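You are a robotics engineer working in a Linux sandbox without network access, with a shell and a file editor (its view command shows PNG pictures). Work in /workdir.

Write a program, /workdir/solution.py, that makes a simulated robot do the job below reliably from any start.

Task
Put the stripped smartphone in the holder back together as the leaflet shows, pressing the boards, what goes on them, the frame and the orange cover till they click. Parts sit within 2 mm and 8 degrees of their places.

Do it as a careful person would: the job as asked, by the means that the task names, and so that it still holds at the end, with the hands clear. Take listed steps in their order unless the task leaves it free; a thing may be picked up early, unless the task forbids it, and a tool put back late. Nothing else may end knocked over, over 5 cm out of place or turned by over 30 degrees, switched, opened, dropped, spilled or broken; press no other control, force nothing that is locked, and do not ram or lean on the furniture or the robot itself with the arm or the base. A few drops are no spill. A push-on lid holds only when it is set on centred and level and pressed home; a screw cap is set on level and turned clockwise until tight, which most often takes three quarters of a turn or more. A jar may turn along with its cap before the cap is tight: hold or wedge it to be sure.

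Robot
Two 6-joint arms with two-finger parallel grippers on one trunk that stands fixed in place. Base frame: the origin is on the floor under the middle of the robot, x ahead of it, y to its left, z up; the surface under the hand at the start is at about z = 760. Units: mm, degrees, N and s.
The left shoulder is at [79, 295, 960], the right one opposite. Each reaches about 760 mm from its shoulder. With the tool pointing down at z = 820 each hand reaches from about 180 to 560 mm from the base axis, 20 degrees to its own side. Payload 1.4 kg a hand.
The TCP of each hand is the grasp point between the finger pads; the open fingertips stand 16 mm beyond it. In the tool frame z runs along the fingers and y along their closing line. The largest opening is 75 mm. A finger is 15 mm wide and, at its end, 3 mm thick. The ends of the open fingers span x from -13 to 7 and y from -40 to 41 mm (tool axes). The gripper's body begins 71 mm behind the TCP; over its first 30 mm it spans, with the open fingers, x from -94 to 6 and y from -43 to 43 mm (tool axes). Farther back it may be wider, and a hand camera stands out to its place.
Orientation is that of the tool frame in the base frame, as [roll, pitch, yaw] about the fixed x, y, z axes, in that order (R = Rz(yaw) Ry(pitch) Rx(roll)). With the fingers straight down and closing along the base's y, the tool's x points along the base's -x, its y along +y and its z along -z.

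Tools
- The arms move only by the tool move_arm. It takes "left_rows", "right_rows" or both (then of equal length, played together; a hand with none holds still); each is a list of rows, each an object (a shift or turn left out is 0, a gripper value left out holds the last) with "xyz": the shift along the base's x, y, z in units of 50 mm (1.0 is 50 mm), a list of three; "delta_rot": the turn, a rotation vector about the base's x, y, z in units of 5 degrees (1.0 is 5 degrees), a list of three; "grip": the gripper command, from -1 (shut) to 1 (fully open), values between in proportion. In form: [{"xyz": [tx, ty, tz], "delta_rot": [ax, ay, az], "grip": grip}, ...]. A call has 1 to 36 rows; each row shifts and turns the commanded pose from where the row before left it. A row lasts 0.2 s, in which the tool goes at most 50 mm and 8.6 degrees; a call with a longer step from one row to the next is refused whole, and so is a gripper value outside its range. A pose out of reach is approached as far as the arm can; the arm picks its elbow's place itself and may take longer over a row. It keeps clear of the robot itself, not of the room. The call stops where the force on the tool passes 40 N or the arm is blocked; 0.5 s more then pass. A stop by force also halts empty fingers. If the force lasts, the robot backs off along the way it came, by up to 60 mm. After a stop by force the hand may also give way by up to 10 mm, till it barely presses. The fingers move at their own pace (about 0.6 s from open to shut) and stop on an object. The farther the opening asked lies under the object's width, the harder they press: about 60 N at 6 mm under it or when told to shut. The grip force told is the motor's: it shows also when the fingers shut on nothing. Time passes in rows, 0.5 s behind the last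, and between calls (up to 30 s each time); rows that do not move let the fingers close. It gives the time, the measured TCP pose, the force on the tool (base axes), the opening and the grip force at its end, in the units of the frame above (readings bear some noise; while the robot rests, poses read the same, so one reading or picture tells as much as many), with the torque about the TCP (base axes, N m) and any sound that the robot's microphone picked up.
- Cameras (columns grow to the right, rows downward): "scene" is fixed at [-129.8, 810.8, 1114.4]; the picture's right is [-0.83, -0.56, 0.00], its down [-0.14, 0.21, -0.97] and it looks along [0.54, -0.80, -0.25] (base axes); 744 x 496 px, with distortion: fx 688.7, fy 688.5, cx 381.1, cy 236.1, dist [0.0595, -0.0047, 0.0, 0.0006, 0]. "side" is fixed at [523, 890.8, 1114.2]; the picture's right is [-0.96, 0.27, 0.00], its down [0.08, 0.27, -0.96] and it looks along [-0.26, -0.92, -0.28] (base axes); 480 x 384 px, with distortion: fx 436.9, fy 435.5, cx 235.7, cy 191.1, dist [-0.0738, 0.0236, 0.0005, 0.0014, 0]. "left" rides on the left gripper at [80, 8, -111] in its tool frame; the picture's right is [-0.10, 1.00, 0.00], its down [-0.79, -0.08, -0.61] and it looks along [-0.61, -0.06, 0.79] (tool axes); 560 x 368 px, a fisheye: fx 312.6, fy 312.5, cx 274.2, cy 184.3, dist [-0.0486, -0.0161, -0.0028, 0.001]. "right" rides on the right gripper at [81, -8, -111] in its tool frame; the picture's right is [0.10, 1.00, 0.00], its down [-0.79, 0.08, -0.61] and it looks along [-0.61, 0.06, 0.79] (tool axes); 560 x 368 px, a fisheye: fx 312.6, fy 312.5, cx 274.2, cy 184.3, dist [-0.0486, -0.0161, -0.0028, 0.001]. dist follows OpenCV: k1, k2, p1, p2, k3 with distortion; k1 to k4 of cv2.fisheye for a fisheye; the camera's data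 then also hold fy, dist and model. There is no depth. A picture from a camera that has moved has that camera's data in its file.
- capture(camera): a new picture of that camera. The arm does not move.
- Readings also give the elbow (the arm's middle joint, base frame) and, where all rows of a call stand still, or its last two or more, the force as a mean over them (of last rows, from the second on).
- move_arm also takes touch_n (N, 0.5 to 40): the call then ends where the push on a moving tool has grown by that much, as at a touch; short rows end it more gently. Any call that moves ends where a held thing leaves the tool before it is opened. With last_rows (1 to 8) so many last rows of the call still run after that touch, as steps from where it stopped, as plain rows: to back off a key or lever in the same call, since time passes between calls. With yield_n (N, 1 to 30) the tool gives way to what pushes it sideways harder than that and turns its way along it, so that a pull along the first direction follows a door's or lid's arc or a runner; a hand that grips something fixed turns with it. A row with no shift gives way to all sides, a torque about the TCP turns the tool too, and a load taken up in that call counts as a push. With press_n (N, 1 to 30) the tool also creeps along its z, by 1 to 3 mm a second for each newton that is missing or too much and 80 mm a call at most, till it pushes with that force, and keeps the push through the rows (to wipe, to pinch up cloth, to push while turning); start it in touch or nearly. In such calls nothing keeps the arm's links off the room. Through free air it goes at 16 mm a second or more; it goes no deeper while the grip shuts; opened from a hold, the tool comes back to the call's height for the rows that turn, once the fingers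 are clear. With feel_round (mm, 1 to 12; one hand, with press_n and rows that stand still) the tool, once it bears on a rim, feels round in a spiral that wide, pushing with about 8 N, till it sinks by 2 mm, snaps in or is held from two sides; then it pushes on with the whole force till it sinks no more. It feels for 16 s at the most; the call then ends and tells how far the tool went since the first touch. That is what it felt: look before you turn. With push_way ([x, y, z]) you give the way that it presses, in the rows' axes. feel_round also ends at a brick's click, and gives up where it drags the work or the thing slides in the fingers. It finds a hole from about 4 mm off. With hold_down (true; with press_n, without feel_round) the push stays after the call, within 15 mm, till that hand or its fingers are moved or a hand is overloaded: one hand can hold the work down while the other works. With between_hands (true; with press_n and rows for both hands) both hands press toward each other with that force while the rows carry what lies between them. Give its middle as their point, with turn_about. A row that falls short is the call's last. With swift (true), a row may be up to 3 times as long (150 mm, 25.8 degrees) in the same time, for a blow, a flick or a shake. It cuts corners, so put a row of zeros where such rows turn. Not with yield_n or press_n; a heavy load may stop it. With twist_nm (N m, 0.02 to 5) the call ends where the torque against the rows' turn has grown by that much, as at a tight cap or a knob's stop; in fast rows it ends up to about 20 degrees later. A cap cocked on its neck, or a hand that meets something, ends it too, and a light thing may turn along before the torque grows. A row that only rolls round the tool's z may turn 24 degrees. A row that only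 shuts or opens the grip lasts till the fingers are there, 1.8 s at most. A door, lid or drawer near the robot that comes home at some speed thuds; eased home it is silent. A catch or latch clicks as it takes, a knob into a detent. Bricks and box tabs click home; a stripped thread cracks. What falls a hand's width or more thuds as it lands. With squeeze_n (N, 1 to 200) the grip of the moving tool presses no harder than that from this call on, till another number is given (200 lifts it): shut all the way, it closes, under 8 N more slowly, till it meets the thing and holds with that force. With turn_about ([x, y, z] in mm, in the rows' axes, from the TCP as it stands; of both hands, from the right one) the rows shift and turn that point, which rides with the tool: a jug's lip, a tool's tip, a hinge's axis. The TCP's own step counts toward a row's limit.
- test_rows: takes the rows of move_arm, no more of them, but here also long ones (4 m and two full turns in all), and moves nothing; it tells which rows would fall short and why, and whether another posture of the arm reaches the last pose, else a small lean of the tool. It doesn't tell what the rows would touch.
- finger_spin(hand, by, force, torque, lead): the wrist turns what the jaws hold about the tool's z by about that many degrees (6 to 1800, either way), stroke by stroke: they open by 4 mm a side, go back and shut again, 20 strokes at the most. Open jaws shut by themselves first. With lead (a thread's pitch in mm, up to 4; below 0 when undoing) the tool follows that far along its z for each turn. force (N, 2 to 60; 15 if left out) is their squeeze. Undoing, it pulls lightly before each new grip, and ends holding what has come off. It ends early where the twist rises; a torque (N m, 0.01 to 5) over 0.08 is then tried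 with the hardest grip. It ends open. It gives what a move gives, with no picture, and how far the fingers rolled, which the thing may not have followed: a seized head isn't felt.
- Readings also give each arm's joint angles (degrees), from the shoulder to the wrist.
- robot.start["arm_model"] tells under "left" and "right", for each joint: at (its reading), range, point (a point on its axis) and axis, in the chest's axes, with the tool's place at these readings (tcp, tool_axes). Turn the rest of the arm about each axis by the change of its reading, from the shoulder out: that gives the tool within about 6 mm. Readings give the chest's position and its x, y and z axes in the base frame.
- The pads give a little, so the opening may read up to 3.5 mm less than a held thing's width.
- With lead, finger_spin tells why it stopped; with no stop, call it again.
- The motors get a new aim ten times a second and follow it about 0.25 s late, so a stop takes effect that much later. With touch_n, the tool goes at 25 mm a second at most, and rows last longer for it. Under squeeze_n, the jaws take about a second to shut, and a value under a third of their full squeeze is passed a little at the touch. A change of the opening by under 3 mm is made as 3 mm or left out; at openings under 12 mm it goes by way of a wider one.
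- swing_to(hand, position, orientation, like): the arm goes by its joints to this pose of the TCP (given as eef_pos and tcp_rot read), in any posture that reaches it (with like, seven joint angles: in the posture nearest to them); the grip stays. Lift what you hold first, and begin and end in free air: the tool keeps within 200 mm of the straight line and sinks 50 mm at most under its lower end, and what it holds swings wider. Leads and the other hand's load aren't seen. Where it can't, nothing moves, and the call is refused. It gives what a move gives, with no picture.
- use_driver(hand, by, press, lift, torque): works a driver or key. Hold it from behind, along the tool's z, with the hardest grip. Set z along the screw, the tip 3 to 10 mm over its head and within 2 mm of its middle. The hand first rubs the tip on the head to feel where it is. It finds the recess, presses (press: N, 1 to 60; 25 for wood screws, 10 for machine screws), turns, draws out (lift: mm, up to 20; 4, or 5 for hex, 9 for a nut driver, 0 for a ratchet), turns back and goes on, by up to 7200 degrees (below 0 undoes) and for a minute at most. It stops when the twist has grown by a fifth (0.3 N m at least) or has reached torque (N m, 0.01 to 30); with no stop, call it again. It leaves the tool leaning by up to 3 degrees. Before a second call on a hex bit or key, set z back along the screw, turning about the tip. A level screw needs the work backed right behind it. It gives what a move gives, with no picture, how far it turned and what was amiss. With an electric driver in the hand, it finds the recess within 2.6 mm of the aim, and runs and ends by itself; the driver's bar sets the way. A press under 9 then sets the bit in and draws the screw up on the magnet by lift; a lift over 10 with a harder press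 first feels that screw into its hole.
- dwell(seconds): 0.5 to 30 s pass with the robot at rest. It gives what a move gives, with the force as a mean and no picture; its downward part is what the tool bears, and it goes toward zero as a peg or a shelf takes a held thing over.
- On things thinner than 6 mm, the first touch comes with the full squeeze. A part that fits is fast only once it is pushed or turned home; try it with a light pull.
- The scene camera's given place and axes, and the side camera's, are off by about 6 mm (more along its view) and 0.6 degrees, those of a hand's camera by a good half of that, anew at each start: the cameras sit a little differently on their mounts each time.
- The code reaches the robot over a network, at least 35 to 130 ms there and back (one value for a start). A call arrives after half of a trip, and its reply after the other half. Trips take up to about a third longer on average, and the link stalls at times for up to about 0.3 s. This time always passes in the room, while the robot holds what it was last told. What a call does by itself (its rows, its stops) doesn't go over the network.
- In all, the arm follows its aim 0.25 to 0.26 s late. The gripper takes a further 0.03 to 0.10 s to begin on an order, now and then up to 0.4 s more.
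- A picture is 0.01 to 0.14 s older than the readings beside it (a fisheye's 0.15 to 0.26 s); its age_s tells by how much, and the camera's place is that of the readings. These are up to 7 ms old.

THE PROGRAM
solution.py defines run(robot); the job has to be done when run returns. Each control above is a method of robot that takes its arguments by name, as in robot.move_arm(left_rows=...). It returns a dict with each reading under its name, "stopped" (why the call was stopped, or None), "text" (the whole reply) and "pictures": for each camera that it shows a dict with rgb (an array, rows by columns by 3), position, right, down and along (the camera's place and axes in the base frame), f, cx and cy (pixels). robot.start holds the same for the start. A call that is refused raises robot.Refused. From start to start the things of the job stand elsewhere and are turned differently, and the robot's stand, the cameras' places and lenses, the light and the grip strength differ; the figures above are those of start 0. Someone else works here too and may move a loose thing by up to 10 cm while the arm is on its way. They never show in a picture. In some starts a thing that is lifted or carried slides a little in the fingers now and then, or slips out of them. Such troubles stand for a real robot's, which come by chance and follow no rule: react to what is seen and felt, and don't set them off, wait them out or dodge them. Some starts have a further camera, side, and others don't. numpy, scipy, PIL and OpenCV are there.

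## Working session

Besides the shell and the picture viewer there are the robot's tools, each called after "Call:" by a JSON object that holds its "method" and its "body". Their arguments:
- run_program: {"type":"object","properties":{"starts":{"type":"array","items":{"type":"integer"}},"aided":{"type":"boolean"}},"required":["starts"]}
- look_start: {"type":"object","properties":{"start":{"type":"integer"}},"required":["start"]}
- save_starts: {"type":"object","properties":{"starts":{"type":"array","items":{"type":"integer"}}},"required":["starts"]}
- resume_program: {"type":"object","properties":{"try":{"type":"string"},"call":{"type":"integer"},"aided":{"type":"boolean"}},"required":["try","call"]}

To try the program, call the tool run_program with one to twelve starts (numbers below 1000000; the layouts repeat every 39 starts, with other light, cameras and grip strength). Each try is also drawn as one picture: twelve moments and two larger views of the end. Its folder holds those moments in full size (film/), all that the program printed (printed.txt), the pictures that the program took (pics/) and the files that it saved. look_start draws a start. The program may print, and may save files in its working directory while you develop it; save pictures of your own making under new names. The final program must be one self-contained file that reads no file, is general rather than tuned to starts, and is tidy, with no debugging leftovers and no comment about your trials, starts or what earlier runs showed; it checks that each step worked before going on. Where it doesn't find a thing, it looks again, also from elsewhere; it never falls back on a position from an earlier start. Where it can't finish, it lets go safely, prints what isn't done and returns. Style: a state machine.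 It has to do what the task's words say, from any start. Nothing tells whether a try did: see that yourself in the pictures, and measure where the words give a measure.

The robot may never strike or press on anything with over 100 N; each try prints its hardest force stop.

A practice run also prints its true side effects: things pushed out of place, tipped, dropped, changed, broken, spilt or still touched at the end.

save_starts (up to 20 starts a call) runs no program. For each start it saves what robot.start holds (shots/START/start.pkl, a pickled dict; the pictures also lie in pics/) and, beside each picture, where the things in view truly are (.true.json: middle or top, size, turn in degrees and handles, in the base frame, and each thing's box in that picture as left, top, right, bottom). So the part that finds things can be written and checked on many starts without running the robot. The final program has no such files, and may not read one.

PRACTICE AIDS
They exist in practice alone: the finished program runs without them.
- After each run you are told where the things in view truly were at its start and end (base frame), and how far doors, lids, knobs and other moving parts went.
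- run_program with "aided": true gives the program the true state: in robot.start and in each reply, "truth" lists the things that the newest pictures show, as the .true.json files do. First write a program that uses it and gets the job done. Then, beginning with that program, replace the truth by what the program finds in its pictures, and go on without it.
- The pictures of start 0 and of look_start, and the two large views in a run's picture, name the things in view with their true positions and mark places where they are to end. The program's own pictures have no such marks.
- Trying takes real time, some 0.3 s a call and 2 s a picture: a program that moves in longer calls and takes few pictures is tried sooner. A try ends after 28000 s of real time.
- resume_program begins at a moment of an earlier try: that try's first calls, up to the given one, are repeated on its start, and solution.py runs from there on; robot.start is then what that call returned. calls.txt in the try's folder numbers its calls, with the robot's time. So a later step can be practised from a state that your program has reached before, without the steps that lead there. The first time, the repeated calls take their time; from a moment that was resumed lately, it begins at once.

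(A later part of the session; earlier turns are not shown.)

```bash
cd /workdir/dev/src; cat 40_arm* 50_grasp*
```

```text
# ---------------------------------------------------------------- an arm

class Trouble(Exception):
    """A step that didn't go as planned."""


class Dropped(Trouble):
    """The part has left the fingers."""


class Chain:
    """An arm's joints as its motors reckon them, in the base frame."""

    def __init__(self, start, name):
        model = start["arm_model"][name]
        chest = pose(np.array(start["chest axes"]).T, start["chest position"])
        self.used = [i for i, (low, high) in enumerate(model["range"]) if high > low]
        self.zero = np.array(model["at"])[self.used] * DEG
        self.limits = np.array(model["range"])[self.used].T * DEG
        self.points = apply(chest, model["point"])[self.used]
        self.axes = unit(np.array(model["axis"]) @ chest[:3, :3].T)[self.used]
        self.tool = chest @ pose(np.array(model["tool_axes"]).T, model["tcp"])
        self.tool[:3, :3] = Rotation.from_matrix(self.tool[:3, :3]).as_matrix()

    def forward(self, q):
        """The tool's pose and its Jacobian."""
        rotation, place, axes, points = np.eye(3), np.zeros(3), [], []
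        for axis, point, angle in zip(self.axes, self.points, q - self.zero):
            axes.append(rotation @ axis)
            points.append(rotation @ point + place)
            rotation = rotation @ spin(axis, angle)
            place = points[-1] - rotation @ point
        tool = pose(rotation, place) @ self.tool
        a, r = np.array(axes).T, (tool[:3, 3] - np.array(points)).T
        return tool, np.array([a[1] * r[2] - a[2] * r[1], a[2] * r[0] - a[0] * r[2], a[0] * r[1] - a[1] * r[0], *a])

    def guess(self, goal):
        """Rough joint angles for a pose; None where the arm is too short for it."""
        upper, fore = np.linalg.norm(np.diff(self.points[1:4], axis=0), axis=1)
        shoulder = self.points[1] - self.points[0]
        x, y, z = apply(goal, WRIST) - self.points[0]
        bearing = math.atan2(y, x)
        pitch = math.atan2(goal[0, 2] * math.cos(bearing) + goal[1, 2] * math.sin(bearing), -goal[2, 2])
        out = math.hypot(x, y) - math.hypot(*shoulder[:2]) - WRIST_LINK * math.sin(pitch)
        up = z - shoulder[2] + WRIST_LINK * math.cos(pitch)
        span = math.hypot(out, up)
        if span > upper + fore + 2:
            return None
        bend = max(0.25, 2 * math.acos(min(1.0, span / (upper + fore))))
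        raised = math.atan2(out, up) - bend / 2
        roll = (math.atan2(-goal[0, 1], goal[1, 1]) - bearing + math.pi) % (2 * math.pi) - math.pi
        return np.array([bearing * self.axes[0, 2], raised, bend + 0.25, math.pi - pitch - raised - bend - 0.25,
                         math.pi / 2, roll * self.axes[5, 2]])

    def solve(self, goal, q, margin=0.0):
        """Joint angles for a pose, sought from q on; None where it is out of reach."""
        weights, last = np.array([1, 1, 1, 200, 200, 200.0]), math.inf
        for count in range(60):
            tool, jacobian = self.forward(q)
            miss = miss_between(tool, goal) * weights
            size = np.linalg.norm(miss)
            if size < 0.01:
                return q
            if count > 8 and size > 0.97 * last:
                break
            a, last = jacobian * weights[:, None], size
            change = np.linalg.solve(a.T @ a + np.eye(6) * (0.1 + 5 * size), a.T @ miss)
            q = np.clip(q + change * min(1, 0.5 / np.abs(change).max()), self.limits[0] + margin, self.limits[1] - margin)
        return None


class Arm:
    """One arm with its hand and camera. Poses are those of the true hand, in the mat frame.

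    A Kalman filter learns from each picture of the bench how the true hand differs from the
    readings: the base's pose, joint offsets, sag, the tool's seat and the joints' passing play.
    """

    BASE, OFFSET, SAG, SEAT, PLAY = slice(0, 6), slice(6, 12), slice(12, 15), slice(15, 21), slice(21, 27)
    PLAY_SPREAD = np.array([0.16, 0.1, 0.12, 0.24, 0.2, 0.2]) * DEG
    KICK = np.array([0.3, 1.2, 0.7, 0.3, 0.3, 0.6]) * DEG       # a passing push of the aim that overcomes friction
    LEAST = np.array([0.03, 0.04, 0.08, 0.08, 0.08, 0.2]) * DEG     # smaller steps aren't worth a kick
    STIFFNESS = np.array([80, 80, 80, 10, 10, 10.0]) * 1000     # N mm a radian

    def __init__(self, robot, name):
        self.robot, self.name = robot, name
        self.side = 1 if name == "left" else -1
        self.chain = Chain(robot.start, name)
        self.gripped = None     # the opening at which the fingers hold a part
        self.clicked = False
        self.read(robot.start)
        self.aim = self.q.copy()
        self.mount = inverse(self.reading) @ View(robot.start["pictures"][name]).camera
        self.base = np.eye(4)
        self.state = np.zeros(27)
        self.state[[4, 7]] = -0.8 * DEG, 0.65 * DEG
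        self.spread = np.diag(np.concatenate([
            [20, 30, 5, 0.5 * DEG, 0.5 * DEG, 3 * DEG], np.array([1, 1, 1.5, 2.5, 2.5, 2.5]) * DEG,
            np.full(3, 0.7 * DEG), [0.5, 0.5, 0.5, 0.25 * DEG, 0.25 * DEG, 0.25 * DEG], self.PLAY_SPREAD]) ** 2)
        self.seen_at = self.q.copy()
        self.kick = self.KICK.copy()
        self.load = np.zeros(6)     # the part of the aim that makes the hand press
        self.rest = self.chain.solve(hand_pose((270, 340 * self.side, 1000), 10 * self.side), self.q)

    # -- where the hand is

    def read(self, reply):
        self.reply = reply
        angles = Rotation.from_euler("xyz", reply[self.name + "_tcp_rot"], degrees=True)
        self.reading = pose(angles.as_matrix(), reply[self.name + "_eef_pos"])
        joints = np.array(reply[self.name + "_joint angles"])[self.chain.used] * DEG
        tool, jacobian = self.chain.forward(joints)
        weights = np.repeat([1 / 0.04, 1 / (0.035 * DEG)], 3)
        slopes = jacobian * weights[:, None]
        self.q = joints + np.linalg.solve(slopes.T @ slopes + np.eye(6) / (0.05 * DEG) ** 2,
                                          slopes.T @ (weights * miss_between(tool, self.reading)))
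        self.force = np.array(reply.get(self.name + "_mean force", reply[self.name + "_force"]))
        self.opening, self.squeeze = reply[self.name + "_width"], reply[self.name + "_grasp_force"]
        self.clicked |= "snap" in str(reply.get("heard"))

    def slack(self, q, state):
        """True joint angles less the read ones."""
        slack = state[self.OFFSET] + state[self.PLAY]
        slack[1:4] += state[self.SAG] * [math.sin(q[1]) + math.sin(q[1] + q[2]) - 1.5,
                                        math.sin(q[1] + q[2]) - 0.8, math.cos(q[1] + q[2] + q[3]) + 0.9]
        return slack

    def hand_at(self, q, state=None):
        state = self.state if state is None else state
        tool = self.chain.forward(q + self.slack(q, state))[0]
        return from_twist(state[self.BASE]) @ self.base @ tool @ from_twist(state[self.SEAT])

    @property
    def hand(self):
        return self.hand_at(self.q)

    @property
    def shoulder(self):
        return apply(self.base, self.chain.points[0])

    def joints_for(self, hand, near=None, margin=2.0):
        """The readings at which the true hand has this pose, or None."""
        tool = inverse(from_twist(self.state[self.BASE]) @ self.base) @ hand @ inverse(from_twist(self.state[self.SEAT]))
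        guess = self.chain.guess(tool)
        q = None if guess is None else self.chain.solve(tool, guess if near is None else near, -4 * DEG)
        if q is None:
            return None
        q = q - self.slack(q, self.state)
        low, high = self.chain.limits
        return q if np.all(q > low + margin * DEG) and np.all(q < high - margin * DEG) else None

    def capture(self):
        """A picture from the hand's camera, with the readings that belong to it."""
        view = View(self.robot.capture(camera=self.name)["pictures"][self.name])
        view.q, view.opening = self.q, self.opening
        return view

    def inside(self, view):
        """A view as one of the hand's own frame, for looking at what the fingers hold."""
        view = copy.copy(view)
        view.camera = self.mount
        view.hide_hand(self.mount, 1)
        return view

    def locate(self, view, edges, cargo=()):
        """Finds the bench in a picture, learns from it, and gives the view its true camera pose."""
        if self.load.any():     # a hand that presses is bent, and teaches nothing
            known = self.state.copy(), self.spread.copy(), self.seen_at, self.load
            self.load = np.zeros(6)
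            self.spread[self.PLAY, self.PLAY] += np.diag((2 * self.PLAY_SPREAD) ** 2)
            self.locate(view, edges, cargo)
            self.state, self.spread, self.seen_at, self.load = known
            return view
        kept = np.ones(27)
        kept[self.PLAY] = 0.9 * np.exp(-np.abs(view.q - self.seen_at) / (1.5 * DEG))
        self.state, self.spread, self.seen_at = self.state * kept, self.spread * np.outer(kept, kept), view.q
        self.spread[self.PLAY, self.PLAY] += np.diag((1 - kept[self.PLAY] ** 2) * self.PLAY_SPREAD ** 2)
        hand = self.hand_at(view.q)
        view.camera = hand @ self.mount
        view.hide_hand(self.mount, 3, cargo)
        slopes = np.array([to_twist(hand @ inverse(self.hand_at(view.q, self.state + nudge))) / 1e-4
                           for nudge in 1e-4 * np.eye(27)]).T
        information = np.linalg.inv(slopes @ self.spread @ slopes.T)
        fit = fit_edges([(view, edges)], np.eye(4), information, (6, 4, 2.5, 1.5))
        if fit.share < 0.5 or np.trace(np.linalg.inv(information)[:3, :3]) > 10 ** 2:
            tries = [fit_edges([(view, edges)], guess, information, (10, 7, 4, 2.5, 1.5), np.eye(4))
                     for guess in find_bench(view)]
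            fit = max([fit] + tries, key=lambda f: f.matched)
        view.fit = fit      # dev
        if fit.matched > 40 and fit.share > 0.3:
            gain = self.spread @ slopes.T @ information
            self.state = self.state + gain @ to_twist(fit.pose)
            self.spread = self.spread - gain @ (np.linalg.inv(information) - np.linalg.inv(fit.information)) @ gain.T
            self.spread = (self.spread + self.spread.T) / 2
            view.camera = inverse(fit.pose) @ view.camera
            left = inverse(self.hand_at(view.q)) @ view.camera @ inverse(self.mount)
            self.state[self.SEAT] = to_twist(from_twist(self.state[self.SEAT]) @ left)
        view.hand = view.camera @ inverse(self.mount)
        return view

    def find_mount(self, views):
        """Learns from the fingers' outlines how the camera truly sits on the hand."""
        for view in views:
            view.camera = np.eye(4)
        sights = [(view, moved(finger_edges(view.opening), inverse(self.mount))) for view in views]
        tries = [fit_edges(sights, shift(x, y), certainty((2, 2, 4), 0.2), (8, 5, 3, 2, 1.5), np.eye(4))
                 for x in (-3, 0, 3) for y in (-3, 0, 3)]
        fit = max(tries, key=lambda f: f.matched)
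        self.mount = self.mount @ inverse(fit.pose)
        return fit

    # -- room

    def clearance(self, hand, opening=FULL_OPENING):
        """How far the hand's body keeps from the bench, the leaflet and the robot's stand."""
        hull = apply(hand, HAND_HULL)
        near_holder = np.all(np.abs(hull[:, :2]) < np.array(HOLDER[:2]) + 30, axis=1)
        gaps = [(hull[:, 2] - np.where(near_holder, 32, 14)).min()]
        hull = np.vstack([hull, apply(hand, finger_corners(opening, 1)), apply(hand, finger_corners(opening, -1))])
        aside = np.maximum(LEAFLET_SPAN[0] - hull[:, 1], hull[:, 1] - LEAFLET_SPAN[1]) - 25
        gaps.append(np.maximum((hull - LEAFLET_FOOT) @ LEAFLET_NORMAL, aside).min())
        hull = apply(inverse(self.base), hull)
        gaps.append(np.maximum(hull[:, 0] - STAND_FRONT, hull[:, 2] - STAND_TOP).min() - 10)
        gaps.append(np.linalg.norm(np.abs(hull[:, :2]) - np.abs(self.chain.points[0, :2]), axis=1).min() - PILLAR)
        return min(gaps)

    def reach(self, hand, opening=FULL_OPENING, near=None):
        """Joint angles for a pose that leaves the hand room, or None."""
        return self.joints_for(hand, near) if self.clearance(hand, opening) > 3 else None

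    def above(self, q):
        """Postures that lead from this one up to the travelling height."""
        hand, postures = self.hand_at(q), []
        inward = unit((self.shoulder - hand[:3, 3]) * [1, 1, 0])
        while hand[2, 3] < TRAVEL_Z - 1:
            rise = min(TRAVEL_Z - hand[2, 3], 25.0)
            for draw in (0, 0.3, 0.7, 1.5):
                higher = shift(*(rise * (UP + draw * inward))) @ hand
                found = self.joints_for(higher, postures[-1] if postures else q, 0.5)
                if found is not None and found[2] > min(q[2], 14 * DEG) - DEG:
                    break
            else:
                break
            hand = higher
            postures.append(found)
        return postures

    def passable(self, start, end):
        ends = [self.hand_at(start), self.hand_at(end)]
        hands = [self.hand_at(start + (end - start) * part) for part in np.linspace(0, 1, 14)[1:-1]]
        return (min(map(self.clearance, hands)) > min(15, *(self.clearance(hand) - 3 for hand in ends))
                and min(hand[2, 3] for hand in hands) > min(TRAVEL_Z, *(hand[2, 3] for hand in ends)) - 8)

    def route(self, end):
        """Postures that lead to a goal over everything on the bench."""
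        out, back = [self.aim] + self.above(self.aim), [end] + self.above(end)
        ways = [[]]
        for part in (0.3, 0.6, 1.0):
            ways.append([q + part * (self.rest - q) * [0, 1, 1, 1, 1, 0] for q in (out[-1], back[-1])])
        for way in ways:
            stops = [out[-1]] + way + [back[-1]]
            if all(self.passable(a, b) for a, b in zip(stops, stops[1:])):
                break
        return out[1:] + way + back[::-1]

    # -- moving

    def rows(self, path):
        tools = [self.chain.forward(q)[0] for q in [self.aim, *path]]
        return [{"xyz": ((b[:3, 3] - a[:3, 3]) / 50).tolist(),
                 "delta_rot": (to_vector(b[:3, :3] @ a[:3, :3].T) / (5 * DEG)).tolist()}
                for a, b in zip(tools, tools[1:])]

    def play(self, path, opening=None, **options):
        """Sends joint angles as rows."""
        rows = self.rows(path)
        if opening is not None:
            rows[0]["grip"] = float(np.clip(2 * opening / FULL_OPENING - 1, -1, 1))
        for chunk in np.array_split(rows, math.ceil(len(rows) / 36)):
            self.read(self.robot.move_arm(**{self.name + "_rows": list(chunk)}, **options))
            if self.reply["stopped"]:
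                self.aim, self.load = self.q.copy(), np.zeros(6)
            if self.gripped and (self.opening < self.gripped - 2.5 or self.squeeze < 8 or "left the tool" in str(self.reply["stopped"])):
                self.aim, self.gripped = self.q.copy(), None
                raise Dropped("the part slipped out of the fingers")
            if self.reply["stopped"]:
                return False
        self.aim = np.array(path[-1])
        return True

    def ramp(self, stops, speed=35.0, start=None):
        """Joint angles from the aim through these postures, in steps that a row can make."""
        path = []
        for start, end in zip([self.aim if start is None else start] + stops, stops):
            knots = [self.chain.forward(start + (end - start) * part)[0] for part in np.linspace(0, 1, 7)]
            steps = np.array([apart(a, b) for a, b in zip(knots, knots[1:])])
            count = max(1, math.ceil(6.3 * (steps / (speed, min(7.5, speed))).max()))
            path += [start + (end - start) * i / count for i in range(1, count + 1)]
        return path

    def travel(self, end, opening=None):
        """Goes to a posture through free air."""
        for _ in range(3):
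            path = self.ramp(self.route(end))
            way = np.sign(end - ([self.aim] + path)[max(len(path) - 3, 0)])
            went = self.play(path + [end + 0.7 * way * self.kick, end], opening)
            if went and np.all(np.array(apart(self.hand, self.hand_at(end))) < (14, 3)):
                return
            self.aim = self.q.copy()
        raise Trouble(f"the {self.name} arm can't get to its goal")

    def slopes(self, point, q):
        """How a point of the hand moves, and the hand turns, with each joint."""
        jacobian = np.kron(np.eye(2), self.base[:3, :3]) @ self.chain.forward(q + self.slack(q, self.state))[1]
        jacobian[:3] += np.cross(jacobian[3:].T, self.hand_at(q)[:3, :3] @ point).T
        return jacobian

    def step(self, stops, speed=12.0, opening=None, first=()):
        """Moves through these postures, with a kick that frees the joints from friction."""
        end = stops[-1]
        change = end - ([self.q] + stops)[-2]
        way = np.sign(change) * (np.abs(change) > self.LEAST)
        path = self.ramp([*first, *(q + way * self.kick for q in self.ramp(stops, speed, self.q))])
        if not self.play(path + [end, end], opening):
            raise Trouble(f"the {self.name} hand met something")

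    def line(self, goal, point=TIP):
        """Postures that carry a point of the hand straight to where it is in a pose."""
        start, stops = self.hand @ shift(*point), [self.q]
        miss = miss_between(start, goal @ shift(*point))
        count = math.ceil(max(np.linalg.norm(miss[:3]) / 12, np.linalg.norm(miss[3:]) / (3 * DEG), 0.1))
        for part in np.arange(1, count + 1) / count:
            there = pose(from_vector(part * miss[3:]) @ start[:3, :3], start[:3, 3] + part * miss[:3])
            stops.append(self.joints_for(there @ shift(*-point), stops[-1], 1.0))
            if stops[-1] is None:
                raise Trouble(f"the {self.name} arm doesn't reach that far")
        return stops[1:]

    def glide(self, goal, point=TIP, speed=12.0, opening=None):
        self.aim = self.q.copy()
        self.step(self.line(goal, point), speed, opening)

    def servo(self, goal, mm, degrees=1.0, point=TIP, tries=10):
        """Brings a point of the hand to where it is in a pose near by; tells whether it got within the tolerance."""
        tolerance = np.concatenate([np.broadcast_to(mm, 3), np.broadcast_to(degrees, 3) * DEG])
        weights = tolerance[:3].min() / tolerance
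        for count in range(tries + 1):
            miss = miss_between(self.hand @ shift(*point), goal @ shift(*point))
            self.aim = self.q.copy()
            self.count = count      # dev
            if np.abs(miss / tolerance).max() < 1 + max(count - tries / 2, 0) / tries:
                return True
            if count == tries:
                return False
            if np.linalg.norm(miss[:3]) > 5 or np.linalg.norm(miss[3:]) > 2.5 * DEG:
                self.glide(goal, point)
                continue
            slopes = self.slopes(point, self.q) * weights[:, None]
            reluctance = np.diag(np.array([0.2, 0.3, 1, 0.6, 1, 0.8]) * (1 if count else 0.3) / DEG) ** 2
            change = np.linalg.solve(slopes.T @ slopes + reluctance, slopes.T @ (weights * miss))
            before = self.q
            self.step([self.aim + change * (0.7 if count else 0.9)])
            made, asked = (self.q - before) * np.sign(change), np.abs(change) > 1.5 * self.LEAST
            self.kick *= np.where(asked & (made < 0.2 * np.abs(change)), 1.08, 1)
            self.kick *= np.where(asked & (made > 1.5 * np.abs(change) + self.LEAST), 0.88, 1)
            self.kick = np.clip(self.kick, 0.6 * self.KICK, 1.7 * self.KICK)

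    def land(self, drop, point=TIP):
        """Goes straight down onto what lies this far below, and stays lightly on it."""
        self.aim = self.q.copy()
        self.step(self.line(shift(z=-drop - 3.5) @ self.hand, point), 3.0)
        self.load = self.aim - self.q

    def bear(self, forces, point=TIP, stops=None, **options):
        """Presses with these forces in turn at a point of the hand, which meanwhile passes through postures."""
        anchor, path = self.aim - self.load - self.q, []
        for force, q in zip(forces, stops or [self.q] * len(forces)):
            self.load = self.slopes(point, q)[:3].T @ force / self.STIFFNESS
            path.append(anchor + q + self.load)
        if not self.play(self.ramp(path) + path[-1:], **options):
            raise Trouble(f"the {self.name} hand met something")

    def lift(self, rise):
        """Stops pressing and rises, straight or, where the arm is too short for that, towards the shoulder."""
        self.load = np.zeros(6)
        inward = unit((self.shoulder - self.hand[:3, 3]) * [1, 1, 0])
        goals = [shift(*(rise * (UP + draw * inward))) @ self.hand for draw in (0, 0.3, 0.8)]
        goal = next((goal for goal in goals if self.joints_for(goal, self.q, 1.0) is not None), goals[0])
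        self.step(self.line(goal), 8, None, self.ramp([self.q]) + [self.q])

    def grip(self, opening, squeeze):
        self.gripped = None
        self.play([self.aim] * (2 + min(5, int(abs(opening - self.opening) / 3))), opening, squeeze_n=squeeze)

    def park(self):
        if np.abs(self.q - self.rest).max() > 3 * DEG:
            self.travel(self.rest)


# ---------------------------------------------------------------- grasps

def finger_points(opening):
    """Points over the lower ends of both fingers."""
    zs, backs, thicks = np.array(FINGER_SECTIONS)[::-1].T
    rows = []
    for z in TIP_Z - np.array([0, 1.5, 3, 5, 7.5, 10, 14, 18, 23, 29, 36]):
        back, thick = np.interp(z, zs, backs), np.interp(z, zs, thicks)
        rows += itertools.product(np.linspace(back, TIP_HALF, 7), opening / 2 + np.linspace(0, thick, 3), [z])
    return np.vstack([rows, np.array(rows) * [1, -1, 1]])


def tip_corners(opening):
    return np.array(list(itertools.product((-TIP_HALF, TIP_HALF), np.outer((-1, 1), opening / 2 + np.array([0, TIP_THICK])).flat,
                                           [TIP_Z])))


def gap_to(points, obstacles):
    """The least distance of points from blocks, given as (pose, [low corners, high corners]) pairs."""
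    gap = math.inf
    for placed, blocks in obstacles:
        local = apply(inverse(placed), points)[:, None]
        beyond = np.maximum(blocks[:, 0] - local, local - blocks[:, 1])
        gap = min(gap, (np.linalg.norm(np.maximum(beyond, 0), axis=2) + np.minimum(beyond.max(2), 0)).min())
    return gap


@dataclass
class Grasp:
    grip: Grip
    hand: np.ndarray        # in the part's frame
    cost: float
    bearing: float
    lean: float
    laying: tuple = None    # the hand's leans as it lets go of the part, and once the part has settled


def make_grasps(part, grip, bearing, lean, floors):
    """Ways to lay the pads on a grip's faces: the fullest one, and some to either side of it.

    The floors are pairs of an upward direction in the part's frame and the height over the part's
    lowest point that the fingertips have to keep in it.
    """
    attitude, along = hand_pose((0, 0, 0), bearing, lean), np.eye(3)[1 - grip.axis]
    half = np.array([grip.length / 2, np.ptp(grip.z) / 2])
    middle = np.array([*grip.middle, np.mean(grip.z)])
    basis = np.array([along, UP])
    slides = np.unique(np.round(np.r_[np.arange(-9, 9.1, 1.0), np.linspace(-0.7, 0.7, 5) * half[0]]))
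    places = np.array(list(itertools.product(slides, np.arange(-7.5, 7.6, 0.25))))
    origins = middle + places @ basis - TIP_Z * attitude[:3, 2]
    corners = apply(attitude, tip_corners(grip.width))
    kept = np.all([origins @ up + (corners @ up).min() >= (part.corners @ up).min() + height for up, height in floors], 0)
    origins, places = origins[kept], places[kept]
    counts = np.array([math.ceil(2 * half[0]), 7])
    face = (np.indices(counts).reshape(2, -1).T + 0.5) / counts * 2 * half - half
    x, _, z = np.moveaxis((middle + face @ basis - origins[:, None]) @ attitude[:3, :3], 2, 0)
    inside = np.clip(np.minimum.reduce([TIP_Z - z, TIP_HALF - x, 0.75 * (x + TIP_HALF) + 0.66 * (TIP_Z - z)]) / 0.8 + 0.5, 0, 1)
    areas = inside.mean(1) * 4 * half.prod()
    off = np.abs(inside @ face[:, 0]) / (inside.sum(1) + 1e-6)
    merits = np.sqrt(np.minimum(areas, 45)) - 3 * off / max(half[0], 6) + 0.02 * origins[:, 2]
    merits[areas < 3] = -math.inf
    grasps = []
    while len(grasps) < 5 and np.isfinite(merits).any():
        best = merits.argmax()
        grasps.append(Grasp(grip, shift(*origins[best]) @ attitude, grip.cost - merits[best], bearing, lean))
        merits[np.abs(places[:, 0] - places[best, 0]) < max(1.9, 0.3 * half[0])] = -math.inf
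    return [grasp for grasp in grasps if grasp.cost < grasps[0].cost + 2.5]


BEARINGS = ((90, -90), (0, 180))      # of a hand that closes along a part's x, or along its y
LEAN_LIMITS = (-33, 40)


@functools.cache
def upright_grasps(part):
    """The grasps with which a part can be set on its seat."""
    return [grasp for grip in part.grips for bearing in BEARINGS[grip.axis] for lean in (-30, -15, 0, 10, 20, 30, 38)
            for grasp in make_grasps(part, grip, bearing, lean, [(UP, grip.floor)])]


def quarter_turns(placed):
    """How many quarter turns a part is from upright."""
    return round(math.acos(np.clip(placed[2, 2], -1, 1)) / (90 * DEG))


@functools.cache
def moving_grasps(part, up):
    """Grasps for laying a part down elsewhere, on the same face or a quarter turn nearer to upright."""
    grasps = []
    for grip in part.grips:
        floor = 1.0 if part.small else grip.floor
        for bearing in BEARINGS[grip.axis] if abs(up[grip.axis]) < 0.5 else ():
            x, _, z = apply(turn("z", -bearing), up)
            lies = math.atan2(-x, z) / DEG
            face = 90 * round(lies / 90)
            ends = {face, 0} if abs(face) < 180 else {face, face - 90, face + 90}
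            for end, lean in itertools.product(ends, (LEAN_LIMITS[0], -15, 0, 15, 30, LEAN_LIMITS[1])):
                settled = lies + lean - end
                laid = float(np.clip(settled, *LEAN_LIMITS))
                if abs(settled - laid) < 22:
                    later_up = (turn("z", bearing) @ turn("y", laid - lies - lean))[:3, 2]
                    found = make_grasps(part, grip, bearing, lies + lean, [(np.array(up), floor), (later_up, floor)])
                    extra = abs(settled - laid) / 8 + (abs(lean) + abs(laid)) / 50
                    grasps += [replace(g, cost=g.cost + extra, laying=(laid, settled)) for g in found[:1 if part.small else 3]]
    return sorted(grasps, key=lambda grasp: grasp.cost)
```

```bash
cd /workdir/dev/src; cat 60_plan*
```

```text
# ---------------------------------------------------------------- what lies where

def block(x0, x1, y0, y1, z0, z1):
    return np.array([[x0, y0, z0], [x1, y1, z1]], float)


GROUND = np.array([block(*MAT, -20, 0), block(TABLE_EDGE, 600, -900, 900, -40, TABLE_Z)])
HOLDER_BLOCKS = np.array([block(-HOLDER[0], HOLDER[0], -HOLDER[1], HOLDER[1], 0, HOLDER[2]), KNOB_CORNERS[[0, -1]],
                          block(-29.5, 29.5, -70, 70, 0, FLOOR_Z), *[block(*jaw, 0, JAW_Z) for jaw in JAWS]])


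class Bench:
    """What is known of the parts' places."""

    def __init__(self):
        self.parts = make_parts()
        self.poses = {}
        self.stands = {}        # where parts were found on their stands
        self.seated = []
        self.holder = np.eye(4)

    def seat(self, part):
        return (self.seat(part.on) if part.on else self.holder) @ part.seat

    def note(self, part, placed):
        if part.on_stand:       # it is laid out the way round in which it goes in
            placed = min((placed @ symmetry for symmetry in part.turns()), key=lambda p: abs(heading(p)))
            if abs(placed[2, 3] - STAND_Z) < 1:
                self.stands[part] = placed
        self.poses[part] = placed

    def obstacles(self, without, near):
        """The things about a place that the fingers may meet."""
        things = [(np.eye(4), GROUND), (self.holder, HOLDER_BLOCKS)]
        for part, placed in self.stands.items():
            x, y = np.maximum(part.half - 2.5, 3)
            things.append((placed, np.array([block(-x, x, -y, y, -STAND_Z, -0.5)])))
        things += [(placed, part.blocks) for part, placed in self.poses.items() if part is not without]
        reach = 75 + without.radius / 2
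        return things[:2] + [(placed, blocks) for placed, blocks in things[2:]
                             if np.linalg.norm(placed[:2, 3] - near[:2]) < np.abs(blocks[..., :2]).max() + reach]


# ---------------------------------------------------------------- planning

CORNERS = np.array([(1, 1), (1, -1), (-1, 1), (-1, -1)], float)
HOVER = 22.0


def shortfall(part):
    """How far within its seat's corner a part's low corner is set down."""
    return {Guide.POCKET: np.minimum(2.6, 0.52 * part.half), Guide.LID: np.full(2, -1.9), Guide.NOTHING: np.zeros(2)}[part.guide]


def entry(part, way):
    """A part's pose over its seat, tipped so that one corner dips in a little way off its own corner of the seat."""
    if part.guide is Guide.POCKET:
        tilt = np.clip(1.1 / (2 * part.half - shortfall(part)), np.minimum(2.6 * DEG, 1.6 / part.half), 8 * DEG)
    else:
        tilt = np.array([4.0, 0.9]) * DEG * (part.guide is Guide.LID)
    corner = way * part.half
    tipped = pose(from_vector(np.array([-way[1] * tilt[1], way[0] * tilt[0], 0])))
    return shift(*(corner - way * shortfall(part))) @ tipped @ shift(*-corner)


def strain(q):
    """How badly a posture suits fine work."""
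    return math.inf if q is None or q[2] < 16 * DEG else (max(0, 60 - q[2] / DEG) / 16) ** 2


@dataclass
class Hold:
    """An arm's way to hold a part."""
    arm: Arm
    grasp: Grasp
    cost: float
    ways: list = None       # the corners by which it can then go into its seat, best first
    turned: np.ndarray = None       # the pose of the part as it is to be picked
    opening: float = 0.0
    laid: np.ndarray = None     # the part's pose where it is let go, if it is not to go to its seat
    settled: np.ndarray = None      # and after that

    @property
    def kind(self):
        return self.arm.name, self.grasp.grip.axis, self.grasp.bearing, round(self.grasp.lean / 10)


class Planner:
    """Chooses how to get one part to its seat, if need be by way of other places on the mat."""

    def __init__(self, bench, arms, part):
        self.bench, self.arms, self.part = bench, arms, part
        self.failures = Counter()
        self.holds = self.seat_holds()

    def seat_holds(self):
        """The holds with which the part can be put into its seat, best first."""
        part, goal, holds = self.part, self.bench.seat(self.part), []
        things = self.bench.obstacles(part, goal[:3, 3])[2:] if part.guide is not Guide.LID else []
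        for grasp, arm in itertools.product(upright_grasps(part), self.arms):
            width = grasp.grip.width
            q = arm.reach(goal @ grasp.hand, width + 4)
            if strain(q) == math.inf or arm.reach(shift(z=part.rim + 10) @ goal @ grasp.hand, width + 4, q) is None:
                continue
            room = gap_to(apply(goal @ grasp.hand, finger_points(width + 3)), things)
            ways = []
            for way in CORNERS:
                tipped = shift(z=0.8) @ goal @ entry(part, way)
                cost = strain(arm.reach(shift(z=part.rim + 3) @ tipped @ grasp.hand, width, q))
                if cost < math.inf:
                    gap = min(gap_to(apply(tipped @ grasp.hand, finger_points(width)), things),
                              gap_to(apply(tipped, part.skirt), things) + 0.7)
                    ways.append((cost + 2 * max(0, 1.5 - gap), len(ways), way))
            ways = sorted(ways)[:2] + [w for w in sorted(ways)[2:] if w[0] < min(ways)[0] + 2]
            if ways and room > -1:
                cost = grasp.cost + abs(grasp.lean) / 25 + strain(q) / 2 + np.mean([w[0] for w in ways[:2]])
                holds.append(Hold(arm, grasp, cost + 2 * max(0, 1 - room) + 2 * (len(ways) < 2), [w[2] for w in ways]))
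        return sorted(holds, key=lambda hold: hold.cost)

    def blame(self, hold):
        """Makes a hold that has failed, and those like it, dearer."""
        self.failures[hold.kind] += 1
        self.holds = sorted((replace(h, cost=h.cost + 1.5 * (h.kind == hold.kind)) for h in self.holds), key=lambda h: h.cost)

    def pick_cost(self, hold, placed, things=None):
        """What it costs to take the part as it lies with a hold, and how wide to open for it."""
        hand, width = placed @ hold.grasp.hand, hold.grasp.grip.width
        q = hold.arm.reach(hand, width + 10)
        if strain(q) == math.inf or hold.arm.reach(shift(z=HOVER) @ hand, width + 10, q) is None:
            return math.inf, 0
        things, best = things or self.bench.obstacles(self.part, placed[:3, 3]), (math.inf, 0)
        for spare in (10, 7, 4):
            opening = min(width + spare, FULL_OPENING)
            gap = gap_to(apply(hand, finger_points(opening)), things)
            best = min(best, (math.inf if gap < 0.2 else strain(q) + (10 - spare) / 4 + 1.5 * max(0, 1.4 - gap), opening))
            if gap > 1.4:
                break
        return best

    def picks(self, holds, placed, margin=0.0):
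        """Those of these sorted holds that take the part as it lies, best first, down to a margin behind the best."""
        things, picks, least = self.bench.obstacles(self.part, placed[:3, 3]), [], math.inf
        for hold in holds:
            if hold.cost > least + margin:
                break
            for symmetry in [np.eye(4)] if self.part.on_stand or hold.grasp.laying else self.part.turns():
                cost, opening = self.pick_cost(hold, placed @ symmetry, things)
                if cost < math.inf:
                    picks.append(replace(hold, cost=hold.cost + cost, turned=placed @ symmetry, opening=opening))
                    least = min(least, picks[-1].cost)
        return sorted(picks, key=lambda pick: pick.cost)

    def moves(self, placed):
        """Holds for laying the part down elsewhere, each with the quarter turns that it leaves to do."""
        moves = []
        for grasp, arm in itertools.product(moving_grasps(self.part, tuple(np.round(placed[2, :3], 2))), self.arms):
            hold = Hold(arm, grasp, grasp.cost)
            left = quarter_turns(hand_pose((0, 0, 0), 0, grasp.laying[1]) @ inverse(grasp.hand))
            moves.append((replace(hold, cost=hold.cost + 1.5 * self.failures[hold.kind]), left))
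        return sorted(moves, key=lambda move: move[0].cost)

    def prospect(self, placed):
        """What it costs to go on from a pose."""
        turns = quarter_turns(placed)
        holds = [hold for hold, left in self.moves(placed) if left < turns] if turns else self.holds[:16]
        picks = self.picks(holds, placed)
        return 20 * turns + (picks[0].cost if picks else 16)

    def free_places(self):
        """Handy places on the mat with room for the part: for either arm, and for both."""
        part, places = self.part, []
        grid = np.array(list(itertools.product(range(-170, 60, 20), range(-300, 301, 20), [3])), float)
        room = np.array([min(over_mat(at) + 6, gap_to(at[None], self.bench.obstacles(part, at)[1:])) for at in grid])
        cramped = np.where(room < min(part.half) + 12, math.inf, np.maximum(0, part.radius + 22 - room) * (4 if part.small else 2))
        spans = [np.abs(np.linalg.norm((grid - arm.shoulder)[:, :2], axis=1) - 380) for arm in self.arms]
        for costs in (np.max(spans, axis=0), *spans):
            costs = costs + cramped + 0.1 * np.abs(grid[:, 1])
            for _ in range(2):
                for place in places:
                    costs[np.linalg.norm(grid - place, axis=1) < 45] = math.inf
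                if costs.min() < math.inf:
                    places.append(grid[costs.argmin()])
        return places

    def lay_down(self, picks):
        """The best of these holds and places for laying the part down, or None."""
        part, best, prospects = self.part, None, {}
        for index, place in enumerate(self.free_places()):
            things = self.bench.obstacles(part, place)
            for pick, bearing in itertools.product(picks, range(0, 360, 30)):
                laid, settled = (resting(part, hand_pose((0, 0, 0), bearing, lean) @ inverse(pick.grasp.hand), place, 0.0)
                                 for lean in pick.grasp.laying or [pick.grasp.lean] * 2)
                key = index, tuple(np.round(settled[:3, :3], 1).flat)
                if best and pick.cost + prospects.get(key, -8) > best.cost:
                    continue
                outline = apply(settled, part.skirt[::3])
                if over_mat(outline).min() < 2 or gap_to(outline, things[1:]) < 5:
                    continue
                cost, opening = self.pick_cost(pick, laid, things)
                if cost < math.inf:
                    if key not in prospects:
                        prospects[key] = self.prospect(settled)
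                    cost += pick.cost + prospects[key]
                    if not best or cost < best.cost:
                        best = replace(pick, cost=cost, laid=laid, settled=settled)
        return best

    def next_move(self, aside=False):
        """How to pick the part where it lies, and where to take it; None if there is no way."""
        placed = self.bench.poses[self.part]
        level = placed[2, 2] > math.cos((7 if self.part.small else 10) * DEG)
        direct = self.picks(self.holds, placed)[:1] if level and not aside else []
        if direct and direct[0].cost < self.holds[0].cost + 3.5:
            return direct[0]
        moves, picks = self.moves(placed), []
        for turns in range(3):
            found = self.picks([hold for hold, left in moves if left == turns], placed, 4)
            picks += list({pick.kind: pick for pick in found[::-1]}.values())[::-1][:6]
        staged = self.lay_down(picks)
        if direct and (not staged or direct[0].cost < staged.cost + 7):
            return direct[0]
        return staged

    def press_pose(self, placed):
        """The arm, and the pose of its hand, for pressing the part with the fingertips."""
        part, options = self.part, []
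        things = self.bench.obstacles(part, placed[:3, 3])[2:] if part.guide is not Guide.LID else []
        top = max(s.z[1] for s in part.shapes if s.solid and s.covers(np.array([part.press_at + [0, part.press_opening / 2]]), 1)[0])
        for arm, bearing, lean in itertools.product(self.arms, (0, 180) if part.press_opening else range(0, 360, 30),
                                                    (-15, 0, 10, 20, 30, 38)):
            point = TIP + [np.sign(lean) * TIP_HALF, 0, 0]
            hand = placed @ hand_pose((*part.press_at, top), bearing, lean) @ shift(*-point)
            q = arm.reach(shift(z=8) @ hand, part.press_opening)
            if strain(q) < math.inf:
                gap = gap_to(apply(hand, finger_points(part.press_opening)), things)
                cost = strain(q) + abs(lean) / 25 + 2 * max(0, 1.5 - gap) + np.ptp(q - arm.q) / 4
                options.append((cost, len(options), arm, hand, point))
        return min(options)[2:] if options else None


def viewpoints(arms, point, height):
    """Postures from which a hand's camera sees a point well, each with its cost and the way to the camera."""
    found = []
    for arm, swing, lean in itertools.product(arms, (0, -35, 35, -70, 70, -100, 100), (-20, 0, 15, 30, 40)):
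        out = point - arm.shoulder
        hand = hand_pose(point, math.atan2(out[1], out[0]) / DEG + swing, lean) @ shift(-10, 0, -48)
        hand = shift(z=max(0, height + 14 - apply(hand, tip_corners(FULL_OPENING))[:, 2].min())) @ hand
        q = arm.reach(hand)
        if strain(q) < math.inf:
            sight = unit(apply(hand, arm.mount[:3, 3]) - point)
            found.append((strain(q) / 8 + np.abs(q - arm.q).max() / 2 + 4 * max(0, 0.7 - sight[2]), arm, q, sight))
    return found
```

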